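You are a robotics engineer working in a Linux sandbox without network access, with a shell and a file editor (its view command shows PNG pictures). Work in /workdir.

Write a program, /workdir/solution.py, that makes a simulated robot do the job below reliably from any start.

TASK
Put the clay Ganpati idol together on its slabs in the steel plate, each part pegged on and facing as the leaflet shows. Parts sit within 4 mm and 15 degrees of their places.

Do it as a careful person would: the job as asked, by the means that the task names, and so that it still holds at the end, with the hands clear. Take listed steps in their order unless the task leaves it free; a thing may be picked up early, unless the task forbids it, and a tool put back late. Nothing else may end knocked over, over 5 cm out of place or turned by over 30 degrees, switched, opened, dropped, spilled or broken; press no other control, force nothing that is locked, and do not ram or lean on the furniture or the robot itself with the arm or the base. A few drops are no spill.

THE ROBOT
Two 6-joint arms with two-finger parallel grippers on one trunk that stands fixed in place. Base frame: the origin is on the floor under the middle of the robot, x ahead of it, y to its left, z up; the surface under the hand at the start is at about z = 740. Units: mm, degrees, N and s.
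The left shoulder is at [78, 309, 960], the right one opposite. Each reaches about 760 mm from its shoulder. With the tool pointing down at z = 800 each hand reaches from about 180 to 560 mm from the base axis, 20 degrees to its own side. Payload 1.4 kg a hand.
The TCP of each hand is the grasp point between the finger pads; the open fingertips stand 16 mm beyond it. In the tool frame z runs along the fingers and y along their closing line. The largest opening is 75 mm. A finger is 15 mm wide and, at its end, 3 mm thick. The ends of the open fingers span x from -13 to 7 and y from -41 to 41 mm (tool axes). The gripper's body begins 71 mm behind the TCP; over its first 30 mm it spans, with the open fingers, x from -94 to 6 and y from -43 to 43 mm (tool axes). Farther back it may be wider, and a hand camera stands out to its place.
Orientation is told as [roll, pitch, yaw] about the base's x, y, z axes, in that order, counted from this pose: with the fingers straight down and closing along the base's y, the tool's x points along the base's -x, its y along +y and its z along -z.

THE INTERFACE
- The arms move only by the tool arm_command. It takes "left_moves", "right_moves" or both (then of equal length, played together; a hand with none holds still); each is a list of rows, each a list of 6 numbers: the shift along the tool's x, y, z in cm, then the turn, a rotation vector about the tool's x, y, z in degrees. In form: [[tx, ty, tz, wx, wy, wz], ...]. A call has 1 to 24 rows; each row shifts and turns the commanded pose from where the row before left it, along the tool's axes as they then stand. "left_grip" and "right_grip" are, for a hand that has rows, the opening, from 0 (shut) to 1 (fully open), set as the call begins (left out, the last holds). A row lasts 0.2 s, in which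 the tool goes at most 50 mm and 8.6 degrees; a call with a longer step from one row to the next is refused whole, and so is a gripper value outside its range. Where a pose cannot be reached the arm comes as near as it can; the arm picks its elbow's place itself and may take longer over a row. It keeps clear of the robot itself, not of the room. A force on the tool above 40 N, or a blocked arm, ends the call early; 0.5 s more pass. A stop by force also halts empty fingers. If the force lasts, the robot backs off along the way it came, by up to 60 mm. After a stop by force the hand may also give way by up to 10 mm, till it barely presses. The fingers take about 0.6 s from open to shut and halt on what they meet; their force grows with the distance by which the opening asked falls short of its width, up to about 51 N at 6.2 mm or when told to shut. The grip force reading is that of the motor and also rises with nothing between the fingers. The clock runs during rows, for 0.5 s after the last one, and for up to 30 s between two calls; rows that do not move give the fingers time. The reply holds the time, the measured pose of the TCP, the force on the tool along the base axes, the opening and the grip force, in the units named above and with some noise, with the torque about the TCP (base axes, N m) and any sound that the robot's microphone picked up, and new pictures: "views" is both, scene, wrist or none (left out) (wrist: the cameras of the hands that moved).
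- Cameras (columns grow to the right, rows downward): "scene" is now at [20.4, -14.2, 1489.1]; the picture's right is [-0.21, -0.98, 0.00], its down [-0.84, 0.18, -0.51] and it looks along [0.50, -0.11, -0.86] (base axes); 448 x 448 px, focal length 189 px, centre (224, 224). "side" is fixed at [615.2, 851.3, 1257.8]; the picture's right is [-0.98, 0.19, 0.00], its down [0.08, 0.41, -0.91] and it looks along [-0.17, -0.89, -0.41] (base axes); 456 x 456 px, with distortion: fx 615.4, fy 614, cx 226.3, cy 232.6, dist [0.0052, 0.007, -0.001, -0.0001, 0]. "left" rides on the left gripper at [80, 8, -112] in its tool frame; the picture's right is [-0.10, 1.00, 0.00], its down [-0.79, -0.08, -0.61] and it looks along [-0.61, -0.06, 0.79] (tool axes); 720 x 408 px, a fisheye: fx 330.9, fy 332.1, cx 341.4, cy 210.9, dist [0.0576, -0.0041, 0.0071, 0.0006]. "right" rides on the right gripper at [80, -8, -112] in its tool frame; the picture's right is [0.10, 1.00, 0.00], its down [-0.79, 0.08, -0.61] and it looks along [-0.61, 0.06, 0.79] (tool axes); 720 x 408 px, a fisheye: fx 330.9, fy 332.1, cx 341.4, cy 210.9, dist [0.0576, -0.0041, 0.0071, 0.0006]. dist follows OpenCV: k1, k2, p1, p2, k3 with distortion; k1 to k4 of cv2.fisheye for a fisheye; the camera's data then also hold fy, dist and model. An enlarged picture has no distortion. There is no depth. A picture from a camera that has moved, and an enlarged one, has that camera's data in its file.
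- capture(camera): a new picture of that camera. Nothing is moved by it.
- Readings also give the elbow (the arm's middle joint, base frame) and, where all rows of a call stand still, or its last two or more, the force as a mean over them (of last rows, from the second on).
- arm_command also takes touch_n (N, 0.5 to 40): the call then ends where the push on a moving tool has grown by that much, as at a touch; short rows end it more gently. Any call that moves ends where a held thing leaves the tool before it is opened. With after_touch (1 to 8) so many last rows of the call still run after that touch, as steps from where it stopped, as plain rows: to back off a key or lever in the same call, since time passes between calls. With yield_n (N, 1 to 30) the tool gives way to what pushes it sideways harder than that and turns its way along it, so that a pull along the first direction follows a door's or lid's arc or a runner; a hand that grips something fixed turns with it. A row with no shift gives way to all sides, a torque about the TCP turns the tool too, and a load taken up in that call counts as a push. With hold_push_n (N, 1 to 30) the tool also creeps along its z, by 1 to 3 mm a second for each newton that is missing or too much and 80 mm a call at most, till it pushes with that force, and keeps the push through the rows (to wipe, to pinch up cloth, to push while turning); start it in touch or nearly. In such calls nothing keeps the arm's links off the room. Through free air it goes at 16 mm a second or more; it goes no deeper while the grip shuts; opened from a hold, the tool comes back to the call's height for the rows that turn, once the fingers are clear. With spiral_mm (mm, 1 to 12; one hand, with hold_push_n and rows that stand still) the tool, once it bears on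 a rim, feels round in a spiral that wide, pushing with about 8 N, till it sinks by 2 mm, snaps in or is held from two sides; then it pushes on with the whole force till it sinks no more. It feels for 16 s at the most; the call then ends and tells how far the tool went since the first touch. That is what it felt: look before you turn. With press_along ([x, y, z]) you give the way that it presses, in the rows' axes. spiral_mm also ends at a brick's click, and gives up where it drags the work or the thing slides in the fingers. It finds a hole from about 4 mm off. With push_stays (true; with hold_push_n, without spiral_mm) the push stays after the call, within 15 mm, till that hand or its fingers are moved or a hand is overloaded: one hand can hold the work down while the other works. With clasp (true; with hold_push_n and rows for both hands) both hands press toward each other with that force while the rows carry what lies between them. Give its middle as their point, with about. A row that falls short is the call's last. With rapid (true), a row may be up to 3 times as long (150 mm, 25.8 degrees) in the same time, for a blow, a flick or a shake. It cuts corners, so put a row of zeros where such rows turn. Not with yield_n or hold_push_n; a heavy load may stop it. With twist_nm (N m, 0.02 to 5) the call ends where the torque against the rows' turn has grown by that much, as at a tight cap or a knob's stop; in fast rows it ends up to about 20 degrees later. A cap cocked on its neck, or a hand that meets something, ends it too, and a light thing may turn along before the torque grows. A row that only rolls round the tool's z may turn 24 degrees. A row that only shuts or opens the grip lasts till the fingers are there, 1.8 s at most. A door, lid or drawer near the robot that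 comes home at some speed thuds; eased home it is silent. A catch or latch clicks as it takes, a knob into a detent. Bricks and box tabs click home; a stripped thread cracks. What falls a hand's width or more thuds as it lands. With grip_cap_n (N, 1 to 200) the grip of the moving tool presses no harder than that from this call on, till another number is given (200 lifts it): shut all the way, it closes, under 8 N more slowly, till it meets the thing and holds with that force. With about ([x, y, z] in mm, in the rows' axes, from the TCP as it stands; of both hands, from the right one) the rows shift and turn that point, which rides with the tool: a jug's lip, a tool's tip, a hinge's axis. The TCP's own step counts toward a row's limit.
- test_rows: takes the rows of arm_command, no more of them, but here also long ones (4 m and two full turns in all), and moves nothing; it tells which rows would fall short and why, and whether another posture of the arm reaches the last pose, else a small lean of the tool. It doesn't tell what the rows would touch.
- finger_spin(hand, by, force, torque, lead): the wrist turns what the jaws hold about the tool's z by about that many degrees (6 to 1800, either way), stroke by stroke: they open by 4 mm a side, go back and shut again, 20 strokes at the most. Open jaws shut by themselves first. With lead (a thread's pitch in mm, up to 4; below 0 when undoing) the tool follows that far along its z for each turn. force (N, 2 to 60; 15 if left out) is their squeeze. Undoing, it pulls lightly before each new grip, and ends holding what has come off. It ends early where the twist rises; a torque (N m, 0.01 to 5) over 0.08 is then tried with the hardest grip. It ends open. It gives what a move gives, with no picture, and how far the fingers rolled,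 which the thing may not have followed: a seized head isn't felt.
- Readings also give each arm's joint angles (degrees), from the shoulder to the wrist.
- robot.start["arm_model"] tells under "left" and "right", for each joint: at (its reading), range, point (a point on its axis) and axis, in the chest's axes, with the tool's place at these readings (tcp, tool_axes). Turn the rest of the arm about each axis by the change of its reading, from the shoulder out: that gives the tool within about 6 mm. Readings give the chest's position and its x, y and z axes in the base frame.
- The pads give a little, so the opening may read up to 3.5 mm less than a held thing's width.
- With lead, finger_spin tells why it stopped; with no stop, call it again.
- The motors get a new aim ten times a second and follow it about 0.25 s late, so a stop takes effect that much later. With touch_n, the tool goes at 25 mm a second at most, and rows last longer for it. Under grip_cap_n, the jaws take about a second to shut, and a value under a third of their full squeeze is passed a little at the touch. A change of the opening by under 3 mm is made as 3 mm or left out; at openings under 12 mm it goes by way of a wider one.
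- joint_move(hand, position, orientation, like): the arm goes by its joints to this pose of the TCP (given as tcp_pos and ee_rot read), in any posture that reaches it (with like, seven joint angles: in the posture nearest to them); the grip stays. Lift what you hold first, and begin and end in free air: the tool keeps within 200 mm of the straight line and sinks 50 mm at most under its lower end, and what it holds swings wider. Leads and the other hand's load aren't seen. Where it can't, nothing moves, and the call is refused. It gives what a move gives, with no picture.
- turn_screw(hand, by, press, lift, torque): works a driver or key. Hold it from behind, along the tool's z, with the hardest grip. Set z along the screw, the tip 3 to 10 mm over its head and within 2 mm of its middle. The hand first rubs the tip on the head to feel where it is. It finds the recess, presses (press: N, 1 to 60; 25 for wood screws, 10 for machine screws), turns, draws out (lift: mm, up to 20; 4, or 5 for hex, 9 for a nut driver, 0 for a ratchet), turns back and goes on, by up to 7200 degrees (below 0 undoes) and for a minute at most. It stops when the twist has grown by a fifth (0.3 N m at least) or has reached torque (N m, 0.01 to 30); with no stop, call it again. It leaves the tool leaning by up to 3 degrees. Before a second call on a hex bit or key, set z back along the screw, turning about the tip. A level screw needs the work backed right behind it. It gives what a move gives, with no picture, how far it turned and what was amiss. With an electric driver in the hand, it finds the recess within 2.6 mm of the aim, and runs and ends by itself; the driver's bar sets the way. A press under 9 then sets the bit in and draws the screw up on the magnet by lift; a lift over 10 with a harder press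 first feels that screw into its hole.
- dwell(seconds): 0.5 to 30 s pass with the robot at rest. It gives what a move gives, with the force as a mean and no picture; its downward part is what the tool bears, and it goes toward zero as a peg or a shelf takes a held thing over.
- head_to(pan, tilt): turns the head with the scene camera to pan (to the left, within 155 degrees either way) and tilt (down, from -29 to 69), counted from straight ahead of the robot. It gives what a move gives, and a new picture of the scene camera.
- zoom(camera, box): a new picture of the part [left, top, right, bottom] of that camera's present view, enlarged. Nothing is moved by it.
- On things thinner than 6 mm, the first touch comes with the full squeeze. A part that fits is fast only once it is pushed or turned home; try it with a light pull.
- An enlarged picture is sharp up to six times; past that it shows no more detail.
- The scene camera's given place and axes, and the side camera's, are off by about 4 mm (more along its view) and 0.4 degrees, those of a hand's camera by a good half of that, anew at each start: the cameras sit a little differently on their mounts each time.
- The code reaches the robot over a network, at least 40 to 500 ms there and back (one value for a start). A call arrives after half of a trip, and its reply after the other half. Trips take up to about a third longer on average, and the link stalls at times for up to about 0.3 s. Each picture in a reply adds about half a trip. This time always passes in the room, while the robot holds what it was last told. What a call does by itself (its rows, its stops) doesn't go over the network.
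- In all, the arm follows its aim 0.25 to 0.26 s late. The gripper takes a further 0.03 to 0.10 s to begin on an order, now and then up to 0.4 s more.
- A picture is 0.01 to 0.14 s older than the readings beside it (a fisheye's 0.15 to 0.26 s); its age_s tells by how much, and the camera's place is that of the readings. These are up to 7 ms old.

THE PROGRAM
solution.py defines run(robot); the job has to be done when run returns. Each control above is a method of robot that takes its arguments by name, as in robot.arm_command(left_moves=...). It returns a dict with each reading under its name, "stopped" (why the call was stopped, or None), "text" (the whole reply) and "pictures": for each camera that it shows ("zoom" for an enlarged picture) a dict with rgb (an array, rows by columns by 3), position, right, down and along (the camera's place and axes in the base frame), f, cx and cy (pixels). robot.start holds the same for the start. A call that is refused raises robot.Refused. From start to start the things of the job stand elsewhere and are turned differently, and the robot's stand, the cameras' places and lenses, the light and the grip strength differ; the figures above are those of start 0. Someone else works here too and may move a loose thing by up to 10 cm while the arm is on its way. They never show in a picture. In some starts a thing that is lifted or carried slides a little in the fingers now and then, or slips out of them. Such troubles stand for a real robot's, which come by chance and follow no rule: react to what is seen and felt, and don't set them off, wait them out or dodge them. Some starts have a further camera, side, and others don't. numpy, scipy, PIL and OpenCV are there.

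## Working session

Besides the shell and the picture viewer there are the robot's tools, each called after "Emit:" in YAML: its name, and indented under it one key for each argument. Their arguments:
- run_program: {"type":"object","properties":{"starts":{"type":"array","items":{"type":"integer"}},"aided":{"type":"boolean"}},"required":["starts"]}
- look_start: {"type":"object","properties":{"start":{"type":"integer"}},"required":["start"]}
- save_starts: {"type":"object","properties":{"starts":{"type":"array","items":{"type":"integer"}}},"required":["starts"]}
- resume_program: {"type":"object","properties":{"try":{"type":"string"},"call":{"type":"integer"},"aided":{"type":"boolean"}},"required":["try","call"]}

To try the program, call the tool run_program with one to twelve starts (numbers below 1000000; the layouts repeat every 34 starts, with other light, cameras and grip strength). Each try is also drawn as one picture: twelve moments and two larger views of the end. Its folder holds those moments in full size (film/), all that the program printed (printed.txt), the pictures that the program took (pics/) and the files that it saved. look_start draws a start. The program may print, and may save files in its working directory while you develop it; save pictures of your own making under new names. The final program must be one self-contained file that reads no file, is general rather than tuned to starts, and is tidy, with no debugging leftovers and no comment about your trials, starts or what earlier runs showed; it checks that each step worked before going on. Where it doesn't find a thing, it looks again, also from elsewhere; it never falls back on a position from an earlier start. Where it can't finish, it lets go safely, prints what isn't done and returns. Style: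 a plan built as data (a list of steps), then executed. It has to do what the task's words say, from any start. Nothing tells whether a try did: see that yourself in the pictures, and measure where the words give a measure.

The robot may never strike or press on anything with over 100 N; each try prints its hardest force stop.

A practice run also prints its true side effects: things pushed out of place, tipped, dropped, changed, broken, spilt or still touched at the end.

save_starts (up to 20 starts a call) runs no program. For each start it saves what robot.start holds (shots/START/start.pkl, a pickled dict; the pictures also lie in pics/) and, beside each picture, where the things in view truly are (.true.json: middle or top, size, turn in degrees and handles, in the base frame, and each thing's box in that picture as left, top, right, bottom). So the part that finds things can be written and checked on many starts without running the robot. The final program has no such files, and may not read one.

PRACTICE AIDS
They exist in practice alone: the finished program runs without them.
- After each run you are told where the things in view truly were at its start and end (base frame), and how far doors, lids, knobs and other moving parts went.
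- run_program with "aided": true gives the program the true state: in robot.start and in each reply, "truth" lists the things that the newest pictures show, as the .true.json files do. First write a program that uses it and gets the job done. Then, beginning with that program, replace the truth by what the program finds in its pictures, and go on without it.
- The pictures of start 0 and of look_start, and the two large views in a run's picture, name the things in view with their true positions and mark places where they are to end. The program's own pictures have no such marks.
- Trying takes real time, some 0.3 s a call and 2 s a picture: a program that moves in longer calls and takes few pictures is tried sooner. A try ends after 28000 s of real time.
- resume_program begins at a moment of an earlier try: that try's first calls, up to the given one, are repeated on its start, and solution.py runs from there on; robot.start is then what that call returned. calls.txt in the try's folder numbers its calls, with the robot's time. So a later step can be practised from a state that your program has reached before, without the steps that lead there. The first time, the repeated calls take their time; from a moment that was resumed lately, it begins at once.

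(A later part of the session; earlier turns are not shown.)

Emit:
run_program:
  starts: [54,55,56,57,58,59,60,61,62,63]

```text
start 54: the program ran to its end; ended at 3170 s after 1963 calls; force stops 0; side effects: none; picture: runs/025_start54/film.png
truly, at the start (base frame, mm): idol base middle [432.0, -132.0, 760.0], turned -91.0 degrees; belly ball middle [428.0, 90.0, 780.0], turned -90.0 degrees; chest piece middle [459.0, -347.0, 773.0], turned 44.0 degrees; right leg middle [296.0, 84.0, 769.0], turned 161.0 degrees; blessing arm middle [343.0, 246.0, 776.0], turned -152.0 degrees; bolster middle [323.0, 328.0, 751.0], turned -99.0 degrees; ear middle [457.0, 314.0, 745.0], turned -108.0 degrees; left leg middle [329.0, -378.0, 769.0], turned -162.0 degrees; open-handed arm middle [302.0, -481.0, 776.0], turned -90.0 degrees; bolster middle [408.0, -514.0, 763.0], turned -11.0 degrees; ear middle [462.0, -535.0, 773.0], turned -124.0 degrees; elephant head middle [602.0, 189.0, 767.0], turned -73.0 degrees; trunk middle [624.0, 16.0, 756.0], turned -2.0 degrees; crown middle [630.0, -398.0, 762.0], turned 80.0 degrees; little modak middle [282.0, -534.0, 763.0], turned -6.0 degrees; little mouse middle [506.0, 303.0, 748.0], turned 161.0 degrees
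truly, at the end (base frame, mm): idol base middle [432.0, -132.0, 760.0], turned -91.0 degrees; belly ball middle [444.0, -132.0, 795.0], turned -163.0 degrees; chest piece middle [444.0, -132.0, 831.0], turned -89.0 degrees; right leg middle [421.0, -94.0, 784.0], turned -92.0 degrees; blessing arm middle [425.0, -79.0, 814.0], turned -91.0 degrees; bolster middle [479.0, -78.0, 778.0], turned 89.0 degrees; ear middle [445.0, -85.0, 860.0], turned 89.0 degrees; left leg middle [419.0, -170.0, 784.0], turned -91.0 degrees; open-handed arm middle [413.0, -184.0, 814.0], turned -92.0 degrees; bolster middle [476.0, -189.0, 778.0], turned 88.0 degrees; ear middle [446.0, -179.0, 860.0], turned -91.0 degrees; elephant head middle [441.0, -132.0, 866.0], turned -91.0 degrees; trunk middle [418.0, -141.0, 835.0], turned -90.0 degrees; crown middle [443.0, -132.0, 901.0], turned 127.0 degrees; little modak middle [384.0, -182.0, 810.0], turned -59.0 degrees; little mouse middle [361.0, -168.0, 764.0], turned -91.0 degrees
mouse: the fingers met something on their way
right ear: it does not sit as it should
The idol is put together.

start 55: the program ran to its end; ended at 379 s after 391 calls; force stops 0; side effects: none; picture: runs/025_start55/film.png
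truly, at the start (base frame, mm): idol base middle [460.0, -238.0, 760.0], turned -91.0 degrees; belly ball middle [478.0, -10.0, 780.0], turned -90.0 degrees; chest piece middle [482.0, -465.0, 773.0], turned 3.0 degrees; right leg middle [357.0, 7.0, 769.0], turned -84.0 degrees; blessing arm middle [419.0, 249.0, 764.0], turned 126.0 degrees; bolster middle [423.0, 181.0, 763.0], turned 62.0 degrees; ear middle [345.0, 175.0, 773.0], turned -160.0 degrees; left leg middle [345.0, -477.0, 769.0], turned -120.0 degrees; open-handed arm middle [352.0, -581.0, 776.0], turned -90.0 degrees; bolster middle [527.0, -532.0, 763.0], turned 113.0 degrees; ear middle [545.0, -629.0, 773.0], turned 38.0 degrees; elephant head middle [656.0, 154.0, 767.0], turned 150.0 degrees; trunk middle [653.0, 43.0, 756.0], turned 5.0 degrees; crown middle [573.0, -460.0, 774.0], turned -90.0 degrees; little modak middle [428.0, -650.0, 763.0], turned -62.0 degrees; little mouse middle [485.0, 232.0, 749.0], turned 44.0 degrees
truly, at the end (base frame, mm): idol base middle [390.0, -236.0, 760.0], turned -91.0 degrees; belly ball middle [478.0, -10.0, 780.0], turned -90.0 degrees; chest piece middle [482.0, -465.0, 773.0], turned 3.0 degrees; right leg middle [357.0, 7.0, 769.0], turned -84.0 degrees; blessing arm middle [419.0, 249.0, 764.0], turned 126.0 degrees; bolster middle [423.0, 181.0, 763.0], turned 62.0 degrees; ear middle [345.0, 175.0, 773.0], turned -160.0 degrees; left leg middle [345.0, -477.0, 769.0], turned -120.0 degrees; open-handed arm middle [352.0, -581.0, 776.0], turned -90.0 degrees; bolster middle [527.0, -532.0, 763.0], turned 113.0 degrees; ear middle [545.0, -629.0, 773.0], turned 38.0 degrees; elephant head middle [656.0, 154.0, 767.0], turned 150.0 degrees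; trunk middle [653.0, 43.0, 756.0], turned 5.0 degrees; crown middle [573.0, -460.0, 774.0], turned -90.0 degrees; little modak middle [428.0, -650.0, 763.0], turned -62.0 degrees; little mouse middle [485.0, 232.0, 749.0], turned 44.0 degrees
getting ready: the pegs on the slabs do not show well enough
getting ready: the slabs are not to be seen
getting ready: the slabs are not to be seen
Not done: right bolster, left bolster, belly, right leg, left leg, mouse, chest, blessing arm, open-handed arm, head, trunk, right ear, left ear, crown, modak, halo

start 56: the program ran to its end; ended at 2857 s after 2189 calls; force stops 0; side effects: none; picture: runs/025_start56/film.png
truly, at the start (base frame, mm): idol base middle [433.0, -140.0, 760.0], turned -90.0 degrees; belly ball middle [411.0, 89.0, 780.0], turned -94.0 degrees; chest piece middle [416.0, -394.0, 773.0], turned 179.0 degrees; right leg middle [291.0, 114.0, 769.0], turned -88.0 degrees; blessing arm middle [469.0, 319.0, 764.0], turned 8.0 degrees; bolster middle [305.0, 195.0, 763.0], turned 135.0 degrees; ear middle [322.0, 354.0, 745.0], turned -30.0 degrees; left leg middle [313.0, -363.0, 769.0], turned 98.0 degrees; open-handed arm middle [302.0, -481.0, 776.0], turned -90.0 degrees; bolster middle [435.0, -483.0, 763.0], turned 129.0 degrees; ear middle [492.0, -496.0, 773.0], turned -52.0 degrees; elephant head middle [627.0, 152.0, 767.0], turned -17.0 degrees; trunk middle [595.0, 130.0, 756.0], turned 24.0 degrees; crown middle [627.0, -400.0, 762.0], turned 86.0 degrees; little modak middle [475.0, -551.0, 763.0], turned 132.0 degrees; little mouse middle [248.0, 238.0, 761.0], turned -64.0 degrees
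truly, at the end (base frame, mm): idol base middle [433.0, -140.0, 760.0], turned -90.0 degrees; belly ball middle [445.0, -141.0, 795.0], turned -96.0 degrees; chest piece middle [444.0, -141.0, 831.0], turned -91.0 degrees; right leg middle [421.0, -103.0, 784.0], turned -90.0 degrees; blessing arm middle [424.0, -87.0, 814.0], turned -90.0 degrees; bolster middle [478.0, -84.0, 778.0], turned 92.0 degrees; ear middle [446.0, -188.0, 860.0], turned -88.0 degrees; left leg middle [421.0, -178.0, 784.0], turned -90.0 degrees; open-handed arm middle [416.0, -193.0, 814.0], turned -93.0 degrees; bolster middle [478.0, -196.0, 778.0], turned -89.0 degrees; ear middle [448.0, -94.0, 860.0], turned 90.0 degrees; elephant head middle [442.0, -141.0, 866.0], turned -91.0 degrees; trunk middle [419.0, -149.0, 835.0], turned -91.0 degrees; crown middle [444.0, -141.0, 901.0], turned 128.0 degrees; little modak middle [387.0, -190.0, 810.0], turned 171.0 degrees; little mouse middle [363.0, -177.0, 764.0], turned -88.0 degrees
trunk: it is not where it was seen
trunk: it is not where it was seen
trunk: it is not where it was seen
trunk: it is not where it was seen
trunk: it is not where it was seen
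left ear: the fingers met something on their way
left ear: the fingers met something on their way
left ear: the fingers met something on their way
The idol is put together.

start 57: the program ran to its end; ended at 4880 s after 3376 calls; force stops 0; side effects: none; picture: runs/025_start57/film.png
truly, at the start (base frame, mm): idol base middle [436.0, -99.0, 760.0], turned -89.0 degrees; belly ball middle [478.0, 140.0, 780.0], turned -90.0 degrees; chest piece middle [478.0, -335.0, 773.0], turned -78.0 degrees; right leg middle [346.0, 167.0, 769.0], turned -53.0 degrees; blessing arm middle [385.0, 375.0, 764.0], turned 124.0 degrees; bolster middle [325.0, 286.0, 763.0], turned -143.0 degrees; ear middle [519.0, 235.0, 773.0], turned -132.0 degrees; left leg middle [355.0, -334.0, 769.0], turned -137.0 degrees; open-handed arm middle [352.0, -431.0, 776.0], turned -90.0 degrees; bolster middle [426.0, -426.0, 763.0], turned 98.0 degrees; ear middle [516.0, -424.0, 773.0], turned 30.0 degrees; elephant head middle [591.0, 196.0, 778.0], turned -52.0 degrees; trunk middle [646.0, 324.0, 752.0], turned 5.0 degrees; crown middle [656.0, -350.0, 762.0], turned 139.0 degrees; little modak middle [540.0, -540.0, 749.0], turned 6.0 degrees; little mouse middle [443.0, 364.0, 749.0], turned 100.0 degrees
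truly, at the end (base frame, mm): idol base middle [437.0, -100.0, 760.0], turned -89.0 degrees; belly ball middle [449.0, -100.0, 795.0], turned -90.0 degrees; chest piece middle [449.0, -100.0, 831.0], turned -89.0 degrees; right leg middle [425.0, -61.0, 784.0], turned -87.0 degrees; blessing arm middle [428.0, -46.0, 814.0], turned -89.0 degrees; bolster middle [481.0, -43.0, 778.0], turned 91.0 degrees; ear middle [448.0, -53.0, 860.0], turned 99.0 degrees; left leg middle [426.0, -138.0, 784.0], turned -89.0 degrees; open-handed arm middle [421.0, -153.0, 814.0], turned -90.0 degrees; bolster middle [483.0, -155.0, 778.0], turned 91.0 degrees; ear middle [451.0, -147.0, 860.0], turned -91.0 degrees; elephant head middle [446.0, -100.0, 866.0], turned -86.0 degrees; trunk middle [424.0, -111.0, 835.0], turned -86.0 degrees; crown middle [449.0, -100.0, 901.0], turned 163.0 degrees; little modak middle [393.0, -151.0, 810.0], turned -18.0 degrees; little mouse middle [368.0, -137.0, 764.0], turned -90.0 degrees
right ear: it has slid in the fingers
modak: it has slipped out of the fingers
modak: the fingers met something on their way
modak: the fingers met something on their way
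modak: the fingers met something on their way
modak: the fingers met something on their way
halo: the fingers met something on their way
modak: the fingers met something on their way
modak: the fingers met something on their way
modak: the fingers met something on their way
modak: the fingers met something on their way
modak: the fingers met something on their way
modak: the fingers met something on their way
The idol is put together.

start 58: the program ran to its end; ended at 5403 s after 3424 calls; force stops 0; side effects: none; picture: runs/025_start58/film.png
truly, at the start (base frame, mm): idol base middle [446.0, -139.0, 760.0], turned -90.0 degrees; belly ball middle [478.0, 90.0, 780.0], turned -90.0 degrees; chest piece middle [439.0, -397.0, 773.0], turned 179.0 degrees; right leg middle [301.0, 101.0, 769.0], turned 118.0 degrees; blessing arm middle [313.0, 317.0, 764.0], turned -114.0 degrees; bolster middle [450.0, 299.0, 759.0], turned -88.0 degrees; ear middle [468.0, 225.0, 773.0], turned 77.0 degrees; left leg middle [339.0, -407.0, 769.0], turned 118.0 degrees; open-handed arm middle [352.0, -481.0, 776.0], turned -90.0 degrees; bolster middle [424.0, -513.0, 763.0], turned -104.0 degrees; ear middle [505.0, -526.0, 773.0], turned -139.0 degrees; elephant head middle [592.0, 134.0, 778.0], turned -17.0 degrees; trunk middle [701.0, 225.0, 756.0], turned 115.0 degrees; crown middle [670.0, -462.0, 762.0], turned 179.0 degrees; little modak middle [361.0, -568.0, 763.0], turned -165.0 degrees; little mouse middle [374.0, 234.0, 761.0], turned 180.0 degrees
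truly, at the end (base frame, mm): idol base middle [449.0, -136.0, 760.0], turned -92.0 degrees; belly ball middle [461.0, -137.0, 795.0], turned -93.0 degrees; chest piece middle [461.0, -137.0, 831.0], turned -92.0 degrees; right leg middle [439.0, -97.0, 784.0], turned -90.0 degrees; blessing arm middle [443.0, -82.0, 814.0], turned -92.0 degrees; bolster middle [299.0, -264.0, 750.0], turned 120.0 degrees; ear middle [465.0, -89.0, 860.0], turned 87.0 degrees; left leg middle [436.0, -174.0, 784.0], turned -92.0 degrees; open-handed arm middle [430.0, -188.0, 814.0], turned -92.0 degrees; bolster middle [424.0, -513.0, 763.0], turned -104.0 degrees; ear middle [461.0, -183.0, 861.0], turned -93.0 degrees; elephant head middle [459.0, -136.0, 866.0], turned -96.0 degrees; trunk middle [435.0, -143.0, 835.0], turned -95.0 degrees; crown middle [670.0, -462.0, 762.0], turned 179.0 degrees; little modak middle [361.0, -568.0, 763.0], turned -165.0 degrees; little mouse middle [378.0, -171.0, 764.0], turned -90.0 degrees
right bolster: it does not go onto its peg
right bolster: the arm cannot hold it square to its seat
right bolster: it does not go onto its peg
right bolster: it does not go onto its peg
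right bolster: it does not go onto its peg
left bolster: it does not go onto its peg
left bolster: it does not go onto its peg
left bolster: it does not go onto its peg
left bolster: it does not go onto its peg
trunk: the right arm stopped in row 20 (right hand): the arm was blocked (forearm on something outside); the commanded pose is now the measured one

start 59: the program ran to its end; ended at 3947 s after 2265 calls; force stops 0; side effects: none; picture: runs/025_start59/film.png
truly, at the start (base frame, mm): idol base middle [433.0, -240.0, 760.0], turned -90.0 degrees; belly ball middle [437.0, -11.0, 780.0], turned -90.0 degrees; chest piece middle [410.0, -477.0, 773.0], turned 5.0 degrees; right leg middle [289.0, 30.0, 769.0], turned -98.0 degrees; blessing arm middle [319.0, 99.0, 776.0], turned -90.0 degrees; bolster middle [323.0, 225.0, 751.0], turned 74.0 degrees; ear middle [401.0, 214.0, 745.0], turned 141.0 degrees; left leg middle [297.0, -451.0, 769.0], turned -73.0 degrees; open-handed arm middle [284.0, -573.0, 776.0], turned -95.0 degrees; bolster middle [367.0, -584.0, 763.0], turned 154.0 degrees; ear middle [428.0, -567.0, 773.0], turned 56.0 degrees; elephant head middle [526.0, 42.0, 778.0], turned 76.0 degrees; trunk middle [622.0, 152.0, 746.0], turned -88.0 degrees; crown middle [515.0, -471.0, 774.0], turned -95.0 degrees; little modak middle [343.0, -708.0, 748.0], turned 83.0 degrees; little mouse middle [415.0, 166.0, 761.0], turned 173.0 degrees
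truly, at the end (base frame, mm): idol base middle [433.0, -240.0, 760.0], turned -90.0 degrees; belly ball middle [445.0, -240.0, 795.0], turned -88.0 degrees; chest piece middle [445.0, -240.0, 831.0], turned -89.0 degrees; right leg middle [422.0, -203.0, 784.0], turned -90.0 degrees; blessing arm middle [426.0, -188.0, 814.0], turned -90.0 degrees; bolster middle [478.0, -296.0, 778.0], turned -90.0 degrees; ear middle [393.0, 222.0, 745.0], turned 138.0 degrees; left leg middle [421.0, -277.0, 784.0], turned -90.0 degrees; open-handed arm middle [416.0, -293.0, 814.0], turned -89.0 degrees; bolster middle [478.0, -184.0, 778.0], turned -89.0 degrees; ear middle [447.0, -193.0, 860.0], turned 89.0 degrees; elephant head middle [442.0, -241.0, 866.0], turned -87.0 degrees; trunk middle [417.0, -251.0, 836.0], turned -87.0 degrees; crown middle [444.0, -241.0, 901.0], turned -90.0 degrees; little modak middle [404.0, 22.0, 760.0], turned 165.0 degrees; little mouse middle [363.0, -276.0, 764.0], turned -89.0 degrees
left ear: the fingers did not close on it as they should
left ear: the fingers did not close on it as they should
left ear: the fingers met something on their way
left ear: the fingers met something on their way
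left ear: the fingers met something on their way
left ear: the fingers did not close on it as they should
left ear: the fingers met something on their way
modak: the fingers met something on their way
modak: the fingers met something on their way
modak: the fingers met something on their way
modak: the fingers met something on their way
modak: the fingers met something on their way
modak: the fingers met something on their way
left ear: the fingers met something on their way
left ear: the fingers met something on their way
left ear: the fingers met something on their way
left ear: the fingers met something on their way
left ear: the fingers met something on their way

start 60: the program ran to its end; ended at 3897 s after 2455 calls; force stops 0; side effects: none; picture: runs/025_start60/film.png
truly, at the start (base frame, mm): idol base middle [469.0, -139.0, 760.0], turned -92.0 degrees; belly ball middle [478.0, 90.0, 780.0], turned -90.0 degrees; chest piece middle [473.0, -354.0, 773.0], turned 107.0 degrees; right leg middle [357.0, 107.0, 769.0], turned -84.0 degrees; blessing arm middle [361.0, 202.0, 776.0], turned -90.0 degrees; bolster middle [315.0, 311.0, 751.0], turned -4.0 degrees; ear middle [374.0, 305.0, 751.0], turned 153.0 degrees; left leg middle [355.0, -355.0, 769.0], turned -63.0 degrees; open-handed arm middle [352.0, -481.0, 776.0], turned -90.0 degrees; bolster middle [532.0, -452.0, 763.0], turned 173.0 degrees; ear middle [524.0, -526.0, 773.0], turned 57.0 degrees; elephant head middle [556.0, 131.0, 778.0], turned 10.0 degrees; trunk middle [647.0, 80.0, 756.0], turned 33.0 degrees; crown middle [573.0, -360.0, 774.0], turned -90.0 degrees; little modak middle [385.0, -549.0, 763.0], turned 29.0 degrees; little mouse middle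 [464.0, 286.0, 761.0], turned -101.0 degrees
truly, at the end (base frame, mm): idol base middle [469.0, -139.0, 760.0], turned -92.0 degrees; belly ball middle [482.0, -139.0, 795.0], turned -91.0 degrees; chest piece middle [482.0, -140.0, 831.0], turned -90.0 degrees; right leg middle [459.0, -100.0, 784.0], turned -91.0 degrees; blessing arm middle [463.0, -86.0, 814.0], turned -92.0 degrees; bolster middle [513.0, -196.0, 778.0], turned -91.0 degrees; ear middle [484.0, -92.0, 860.0], turned 91.0 degrees; left leg middle [457.0, -176.0, 784.0], turned -92.0 degrees; open-handed arm middle [451.0, -191.0, 814.0], turned -93.0 degrees; bolster middle [516.0, -84.0, 778.0], turned -91.0 degrees; ear middle [483.0, -186.0, 861.0], turned -93.0 degrees; elephant head middle [480.0, -140.0, 866.0], turned -90.0 degrees; trunk middle [456.0, -149.0, 835.0], turned -92.0 degrees; crown middle [482.0, -140.0, 901.0], turned -47.0 degrees; little modak middle [422.0, -188.0, 810.0], turned 49.0 degrees; little mouse middle [399.0, -173.0, 764.0], turned -92.0 degrees
right ear: the fingers met something on their way
right ear: the fingers met something on their way
right ear: the fingers met something on their way
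right ear: the fingers met something on their way
right ear: the fingers met something on their way
right ear: the fingers met something on their way
right ear: the fingers met something on their way
left ear: it has slid in the fingers
left ear: the fingers did not close on it as they should
trunk: it does not sit as it should
The idol is put together.

start 61: the program ran to its end; ended at 1382 s after 1011 calls; force stops 0; side effects: idol mouse is still touched; picture: runs/025_start61/film.png
truly, at the start (base frame, mm): idol base middle [505.0, -52.0, 760.0], turned 91.0 degrees; belly ball middle [528.0, 190.0, 780.0], turned -90.0 degrees; chest piece middle [528.0, -285.0, 773.0], turned -78.0 degrees; right leg middle [354.0, 169.0, 769.0], turned 103.0 degrees; blessing arm middle [477.0, 311.0, 776.0], turned -83.0 degrees; bolster middle [392.0, 403.0, 751.0], turned -1.0 degrees; ear middle [472.0, 467.0, 745.0], turned 57.0 degrees; left leg middle [410.0, -291.0, 769.0], turned 101.0 degrees; open-handed arm middle [402.0, -381.0, 776.0], turned -90.0 degrees; bolster middle [517.0, -388.0, 763.0], turned -17.0 degrees; ear middle [581.0, -393.0, 773.0], turned -132.0 degrees; elephant head middle [733.0, 239.0, 767.0], turned 83.0 degrees; trunk middle [668.0, 207.0, 763.0], turned -10.0 degrees; crown middle [623.0, -260.0, 774.0], turned -90.0 degrees; little modak middle [350.0, -427.0, 763.0], turned -78.0 degrees; little mouse middle [553.0, 433.0, 749.0], turned -46.0 degrees
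truly, at the end (base frame, mm): idol base middle [505.0, -52.0, 760.0], turned 91.0 degrees; belly ball middle [493.0, -51.0, 795.0], turned -149.0 degrees; chest piece middle [528.0, -285.0, 773.0], turned -78.0 degrees; right leg middle [517.0, -90.0, 784.0], turned 91.0 degrees; blessing arm middle [477.0, 311.0, 776.0], turned -83.0 degrees; bolster middle [459.0, 3.0, 778.0], turned 92.0 degrees; ear middle [472.0, 467.0, 745.0], turned 57.0 degrees; left leg middle [515.0, -13.0, 784.0], turned 90.0 degrees; open-handed arm middle [402.0, -381.0, 776.0], turned -90.0 degrees; bolster middle [460.0, -109.0, 778.0], turned 94.0 degrees; ear middle [581.0, -393.0, 773.0], turned -132.0 degrees; elephant head middle [733.0, 239.0, 767.0], turned 83.0 degrees; trunk middle [669.0, 207.0, 763.0], turned -10.0 degrees; crown middle [623.0, -260.0, 774.0], turned -90.0 degrees; little modak middle [350.0, -427.0, 763.0], turned -78.0 degrees; little mouse middle [573.0, -8.0, 794.0], turned 95.0 degrees
ne
mouse: the right arm stopped in row 13 (right hand): the arm was blocked (forearm on something outside); the commanded pose is now the measured one
mouse: the right arm stopped in row 5 (right hand): the arm was blocked (forearm on something outside); the commanded pose is now the measured one
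mouse: the right arm stopped in row 5 (right hand): the arm was blocked (forearm on something outside); the commanded pose is now the measured one
mouse: the right arm stopped in row 5 (right hand): the arm was blocked (forearm on something outside); the commanded pose is now the measured one
mouse: the right arm stopped in row 5 (right hand): the arm was blocked (forearm on something outside); the commanded pose is now the measured one
mouse: the right arm stopped in row 5 (right hand): the arm was blocked (forearm on something outside); the commanded pose is now the measured one
chest: the right arm stopped in row 5 (right hand): the arm was blocked (forearm on something outside); the commanded pose is now the measured one
chest: the right arm stopped in row 5 (right hand): the arm was blocked (forearm on something outside); the commanded pose is now the measured one
chest: the right arm stopped in row 5 (right hand): the arm was blocked (forearm on something outside); the commanded pose is now the measured one
chest: the right arm stopped in row 5 (right hand): the arm was blocked (forearm on something outside); the commanded pose is now the measured one
chest: the right arm stopped in row 5 (right hand): the arm was blocked (forearm on something outside); the commanded pose is now the measured one
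chest: the right arm stopped in row 5 (right hand): the arm was blocked (forearm on something outside); the commanded pose is now the measured one
chest: the right arm stopped in row 5 (right hand): the arm was blocked (forearm on something outside); the commanded pose is now the measured one
blessing arm: the right arm stopped in row 5 (right hand): the arm was blocked (forearm on something outside); the commanded pose is now the measured one
blessing arm: the right arm stopped in row 4 (right hand): the arm was blocked; the commanded pose is now the measured one
blessing arm: the right arm stopped in row 5 (right hand): the arm was blocked (forearm on something outside); the commanded pose is now the measured one
blessing arm: the right arm stopped in row 5 (right hand): the arm was blocked (forearm on something outside); the commanded pose is now the measured one

start 62: the program ran to its end; ended at 3122 s after 2032 calls; force stops 0; side effects: none; picture: runs/025_start62/film.png
truly, at the start (base frame, mm): idol base middle [397.0, -34.0, 760.0], turned -92.0 degrees; belly ball middle [428.0, 190.0, 780.0], turned -90.0 degrees; chest piece middle [464.0, -294.0, 773.0], turned 10.0 degrees; right leg middle [307.0, 207.0, 769.0], turned -84.0 degrees; blessing arm middle [358.0, 338.0, 776.0], turned 0.0 degrees; bolster middle [437.0, 428.0, 751.0], turned -88.0 degrees; ear middle [423.0, 377.0, 773.0], turned 18.0 degrees; left leg middle [355.0, -297.0, 769.0], turned -169.0 degrees; open-handed arm middle [316.0, -380.0, 776.0], turned -89.0 degrees; bolster middle [413.0, -396.0, 763.0], turned 122.0 degrees; ear middle [469.0, -428.0, 773.0], turned -143.0 degrees; elephant head middle [521.0, 200.0, 778.0], turned -100.0 degrees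; trunk middle [580.0, 312.0, 760.0], turned -160.0 degrees; crown middle [629.0, -323.0, 762.0], turned 87.0 degrees; little modak middle [268.0, -468.0, 763.0], turned -77.0 degrees; little mouse middle [476.0, 315.0, 761.0], turned 156.0 degrees
truly, at the end (base frame, mm): idol base middle [397.0, -34.0, 760.0], turned -92.0 degrees; belly ball middle [408.0, -34.0, 795.0], turned -92.0 degrees; chest piece middle [408.0, -35.0, 831.0], turned -90.0 degrees; right leg middle [385.0, 3.0, 784.0], turned -93.0 degrees; blessing arm middle [389.0, 18.0, 814.0], turned -92.0 degrees; bolster middle [443.0, 20.0, 778.0], turned 89.0 degrees; ear middle [410.0, 12.0, 860.0], turned 89.0 degrees; left leg middle [384.0, -72.0, 784.0], turned -94.0 degrees; open-handed arm middle [377.0, -87.0, 814.0], turned -92.0 degrees; bolster middle [440.0, -91.0, 778.0], turned -91.0 degrees; ear middle [409.0, -81.0, 861.0], turned -92.0 degrees; elephant head middle [405.0, -35.0, 866.0], turned -87.0 degrees; trunk middle [381.0, -45.0, 835.0], turned -89.0 degrees; crown middle [408.0, -35.0, 901.0], turned 155.0 degrees; little modak middle [348.0, -85.0, 810.0], turned -162.0 degrees; little mouse middle [325.0, -69.0, 764.0], turned -91.0 degrees
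right leg: it is not where it was seen
trunk: it does not sit as it should
The idol is put together.

start 63: the program ran to its end; ended at 4071 s after 2778 calls; force stops 0; side effects: none; picture: runs/025_start63/film.png
truly, at the start (base frame, mm): idol base middle [516.0, -183.0, 760.0], turned -90.0 degrees; belly ball middle [528.0, 40.0, 780.0], turned -90.0 degrees; chest piece middle [528.0, -435.0, 773.0], turned -78.0 degrees; right leg middle [359.0, 25.0, 769.0], turned -108.0 degrees; blessing arm middle [356.0, 171.0, 776.0], turned 60.0 degrees; bolster middle [534.0, 157.0, 763.0], turned 0.0 degrees; ear middle [384.0, 279.0, 745.0], turned -23.0 degrees; left leg middle [391.0, -433.0, 769.0], turned 97.0 degrees; open-handed arm middle [402.0, -531.0, 776.0], turned -90.0 degrees; bolster middle [491.0, -530.0, 763.0], turned 119.0 degrees; ear middle [592.0, -490.0, 773.0], turned -61.0 degrees; elephant head middle [697.0, 141.0, 766.0], turned 55.0 degrees; trunk middle [624.0, 121.0, 765.0], turned -102.0 degrees; crown middle [623.0, -410.0, 774.0], turned -90.0 degrees; little modak middle [434.0, -643.0, 747.0], turned -126.0 degrees; little mouse middle [587.0, 262.0, 748.0], turned -14.0 degrees
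truly, at the end (base frame, mm): idol base middle [516.0, -183.0, 760.0], turned -90.0 degrees; belly ball middle [528.0, -182.0, 795.0], turned -89.0 degrees; chest piece middle [528.0, -182.0, 831.0], turned -89.0 degrees; right leg middle [505.0, -145.0, 784.0], turned -89.0 degrees; blessing arm middle [508.0, -129.0, 814.0], turned -89.0 degrees; bolster middle [560.0, -127.0, 778.0], turned -88.0 degrees; ear middle [529.0, -135.0, 861.0], turned 90.0 degrees; left leg middle [505.0, -220.0, 784.0], turned -90.0 degrees; open-handed arm middle [500.0, -236.0, 814.0], turned -90.0 degrees; bolster middle [561.0, -239.0, 778.0], turned -89.0 degrees; ear middle [531.0, -229.0, 861.0], turned -90.0 degrees; elephant head middle [526.0, -182.0, 866.0], turned -90.0 degrees; trunk middle [503.0, -191.0, 835.0], turned -90.0 degrees; crown middle [528.0, -182.0, 901.0], turned -87.0 degrees; little modak middle [470.0, -234.0, 810.0], turned -150.0 degrees; little mouse middle [446.0, -219.0, 764.0], turned -89.0 degrees
head: it is not where it was seen
head: it is not where it was seen
trunk: the right arm stopped in row 4 (right hand): the held thing left the tool; the commanded pose is now the measured one
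right ear: the left arm stopped in row 4 (left hand): the held thing left the tool; the commanded pose is now the measured one
right ear: the right arm finds no way
The idol is put together.
```

```bash
cd /workdir; cat runs/025_start55/say.txt; cat src/50_pegs.py; cat dev/show.py | head -60
```

```text
30 t17 base 0.63 [ 461.6 -239.7  725.4]
30 t17 base 0.87 [ 472.  -239.9  724.8]
251 t319 TROUBLE getting ready the pegs on the slabs do not show well enough
275 t322 base 0.22 [ 365.5 -248.2  751.4]
275 t322 base 0.24 [ 369.4 -212.9  745.3]
299 t332 base 0.23 [ 367.5 -214.4  748.8]
299 t332 base 0.22 [ 368.5 -252.4  747.1]
320 t342 base 0.24 [ 367.2 -210.7  748.4]
320 t342 base 0.21 [ 365.9 -246.8  750.2]
320 t342 TROUBLE getting ready the slabs are not to be seen
344 t351 base 0.23 [ 368.1 -212.5  747.3]
344 t351 base 0.21 [ 365.3 -248.   751.6]
368 t360 base 0.23 [ 367.5 -214.5  748.5]
368 t360 base 0.21 [ 368.  -252.2  747.6]
389 t370 base 0.22 [ 366.9 -247.5  748.8]
389 t370 base 0.24 [ 367.2 -210.7  748.3]
389 t370 TROUBLE getting ready the slabs are not to be seen
391 t379 END cpu 61
# ======================================================================== pegs and self-calibration

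BASE_PEGS = np.array([[56.3, 43, 32], [-56.3, 43, 32], [13.05, 53, 32], [-13.05, 53, 32], [0, 9.7, 32],
                      [52.2, -26.35, 32], [-52.2, -26.35, 32], [40.3, -72.6, 18.3]])


def peg_spots(view, scale):
    """Middles of the tan spots of a peg's size that stand out from plain clay."""
    area = 45 * scale ** 2
    rgb = cv2.GaussianBlur(view.rgb.astype(np.float32), (0, 0), 0.8) + 10
    warm = np.log(rgb[..., 0] / rgb[..., 2])
    coarse = np.clip(warm * 100 + 100, 0, 255).astype(np.uint8)
    warm -= (cv2.medianBlur(coarse, min(int(np.sqrt(area) * 3.5) | 1, 255)).astype(np.float32) - 99.5) / 100
    labels, _ = ndimage.label(warm > 0.25)
    spots = []
    for label, box in enumerate(ndimage.find_objects(labels), 1):
        if not 0.2 * area < (labels[box] == label).sum() < 2.5 * area:
            continue
        box = tuple(slice(max(0, s.start - 5), s.stop + 5) for s in box)
        spot, values = labels[box] == label, warm[box]
        away = ndimage.distance_transform_cdt(~spot, 'taxicab')
        ring = values[(away > 3) & (away <= 5)]
        peak = np.percentile(values[spot], 70)
        if not ring.size or peak < 0.35 or np.percentile(abs(ring), 85) > 0.12:
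            continue
        ground = np.median(ring)
        v, u = ndimage.center_of_mass(np.clip((values - ground) / (peak - ground) * 2.5 - 0.5, 0, 1) * (away <= 2))
        spots.append([u + box[1].start + 0.5, v + box[0].start + 0.5])
    return np.reshape(spots, (-1, 2))


def match_base_pegs(view, base, reach):
    """Which of the base's pegs show where, if they lie within reach (mm) of their expected places."""
    scale = view.scale(base[:3, 3])
    spots, expected = peg_spots(view, scale), view.project(apply(base, BASE_PEGS))
    design = np.c_[expected, np.ones(len(expected))]
    best, best_score = None, 4
    for anchor, spot in itertools.product(expected[[4, 5, 6, 0, 1]], spots):
        if norm(spot - anchor) > reach * scale:
            continue
        guess = expected + spot - anchor
        for tolerance in (9, 6, 4):
            gaps = norm(guess[:, None] - spots)
            nearest, found = gaps.argmin(1), gaps.min(1) < tolerance * scale
            if found.sum() < 5:
                break
            guess = design @ np.linalg.lstsq(design[found], spots[nearest[found]], rcond=None)[0]
        else:
            score = found.sum() - gaps.min(1)[found].mean() / scale / 4
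            if score > best_score and len(set(nearest[found])) == found.sum():
                best, best_score = (np.flatnonzero(found), spots[nearest[found]]), score
    return best


@dataclass
class Sighting:
    """Base pegs in one picture. posture is the arm's joint angles before its zeros are added."""
    view: View
    posture: np.ndarray
    pegs: np.ndarray
    pixels: np.ndarray


def calibrate(sightings, models, base):
    """Fits the arms' errors and the base's place to all sightings; gives that place and each sighting's miss."""
    def unpack(x):
        for k, hand in enumerate(HANDS):
            models[hand].set(x[3 + 15 * k:18 + 15 * k])
        return shifted(base @ pose(rot(Z, x[2])), (x[0], x[1], 0))

    def misses(x):
        pegs = apply(unpack(x), BASE_PEGS)
        cameras = {hand: iter(models[hand].tool(postures[hand] + models[hand].zeros) @ models[hand].mount)
                   for hand in HANDS}
        return [(s.view.at(next(cameras[s.view.hand])).project(pegs[s.pegs]) - s.pixels) / s.view.scale(base[:3, 3])
                for s in sightings]

    def residuals(x):
        r = np.concatenate(misses(x)).ravel() / 0.6
        return np.r_[r / (1 + (r / 2) ** 2) ** 0.25, x / spread]

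    postures = {hand: np.reshape([s.posture for s in sightings if s.view.hand == hand], (-1, 6)) for hand in HANDS}
    spread = np.r_[8, 8, 2, ArmModel.SPREAD, ArmModel.SPREAD]
    x = least_squares(residuals, np.r_[0, 0, 0, *(models[hand].errors for hand in HANDS)], x_scale=spread, ftol=1e-4,
                      max_nfev=20).x
    return unpack(x), np.array([np.median(norm(m)) for m in misses(x)])
"""python dev/show.py run n1 n2 ...: draws the fits logged at those call numbers;  c a b: creep lines"""
import sys; sys.path.insert(0,'/workdir/dev')
from data import *
import lib
def body(t): return Body(getattr(lib,t[0]).solid,t[1])
def view_of(d):
    v=View(cv2.imdecode(d['jpg'],1),d['T'],d['f'],d['c']); v.hand=d['hand']; v.hidden_by=[body(t) for t in d['hidden']]; return v
def score(sh):
    for n in sh.rims:
        _,_,uv,d=sh.traced(n); m,s=nearest_edges(sh.picture,uv,d,.9); sh.matches[n]=1.5*np.array([(np.minimum(2*s,1)*np.exp(-(m/.9)**4)).sum(),len(uv)])
def shot_of(s):
    sh=Shot(view_of(s['view']),(),{n:(getattr(lib,k).solid,(T,)) for n,(k,T) in s['things'].items()},[body(t) for t in s['blockers']]); sh.trace(1.5); score(sh); return sh
def draw(sh,size=380):
    im=sh.picture.rgb.copy(); k=size/im.shape[1]; im=cv2.resize(im,(size,size),interpolation=cv2.INTER_AREA if k<1 else cv2.INTER_LINEAR)
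    for n in sh.rims:
        _,_,uv,d=sh.traced(n); m,s=nearest_edges(sh.picture,uv,d,.9)
        for p,a in zip(uv,(s>.2)&(abs(m)<.8)): cv2.circle(im,tuple((p*k*16-8).astype(int)),10,(0,255,0) if a else (255,0,0),-1,cv2.LINE_AA,4)
    return im
def sheet(ims,cols=4,out='/workdir/tmp/a.png'):
    cols=min(cols,len(ims)); ims=ims+[ims[0]*0]*(-len(ims)%cols); cv2.imwrite(out,np.concatenate([np.concatenate(ims[i:i+cols],1) for i in range(0,len(ims),cols)])[...,::-1])
if __name__=='__main__':
    L=load('/workdir/runs/'+sys.argv[1])
    if sys.argv[2]=='c':
        for e in L:
            if e['_name']=='creep' and int(sys.argv[3])<=e['_n']<=int(sys.argv[4]): l,a,p,f=e['v']; print(e['_n'],'%.1f'%l,a,'%.1f'%p,f)
    else:
        ims=[]
        for e in L:
            if 'shots' in e and str(e['_n']) in sys.argv[2:]:
                for s in e['shots'][-2:]: im=draw(shot_of(s)); cv2.putText(im,'%d %s'%(e['_n'],e['_name']),(4,14),0,.45,(255,255,0)); ims.append(im)
        sheet(ims)
```

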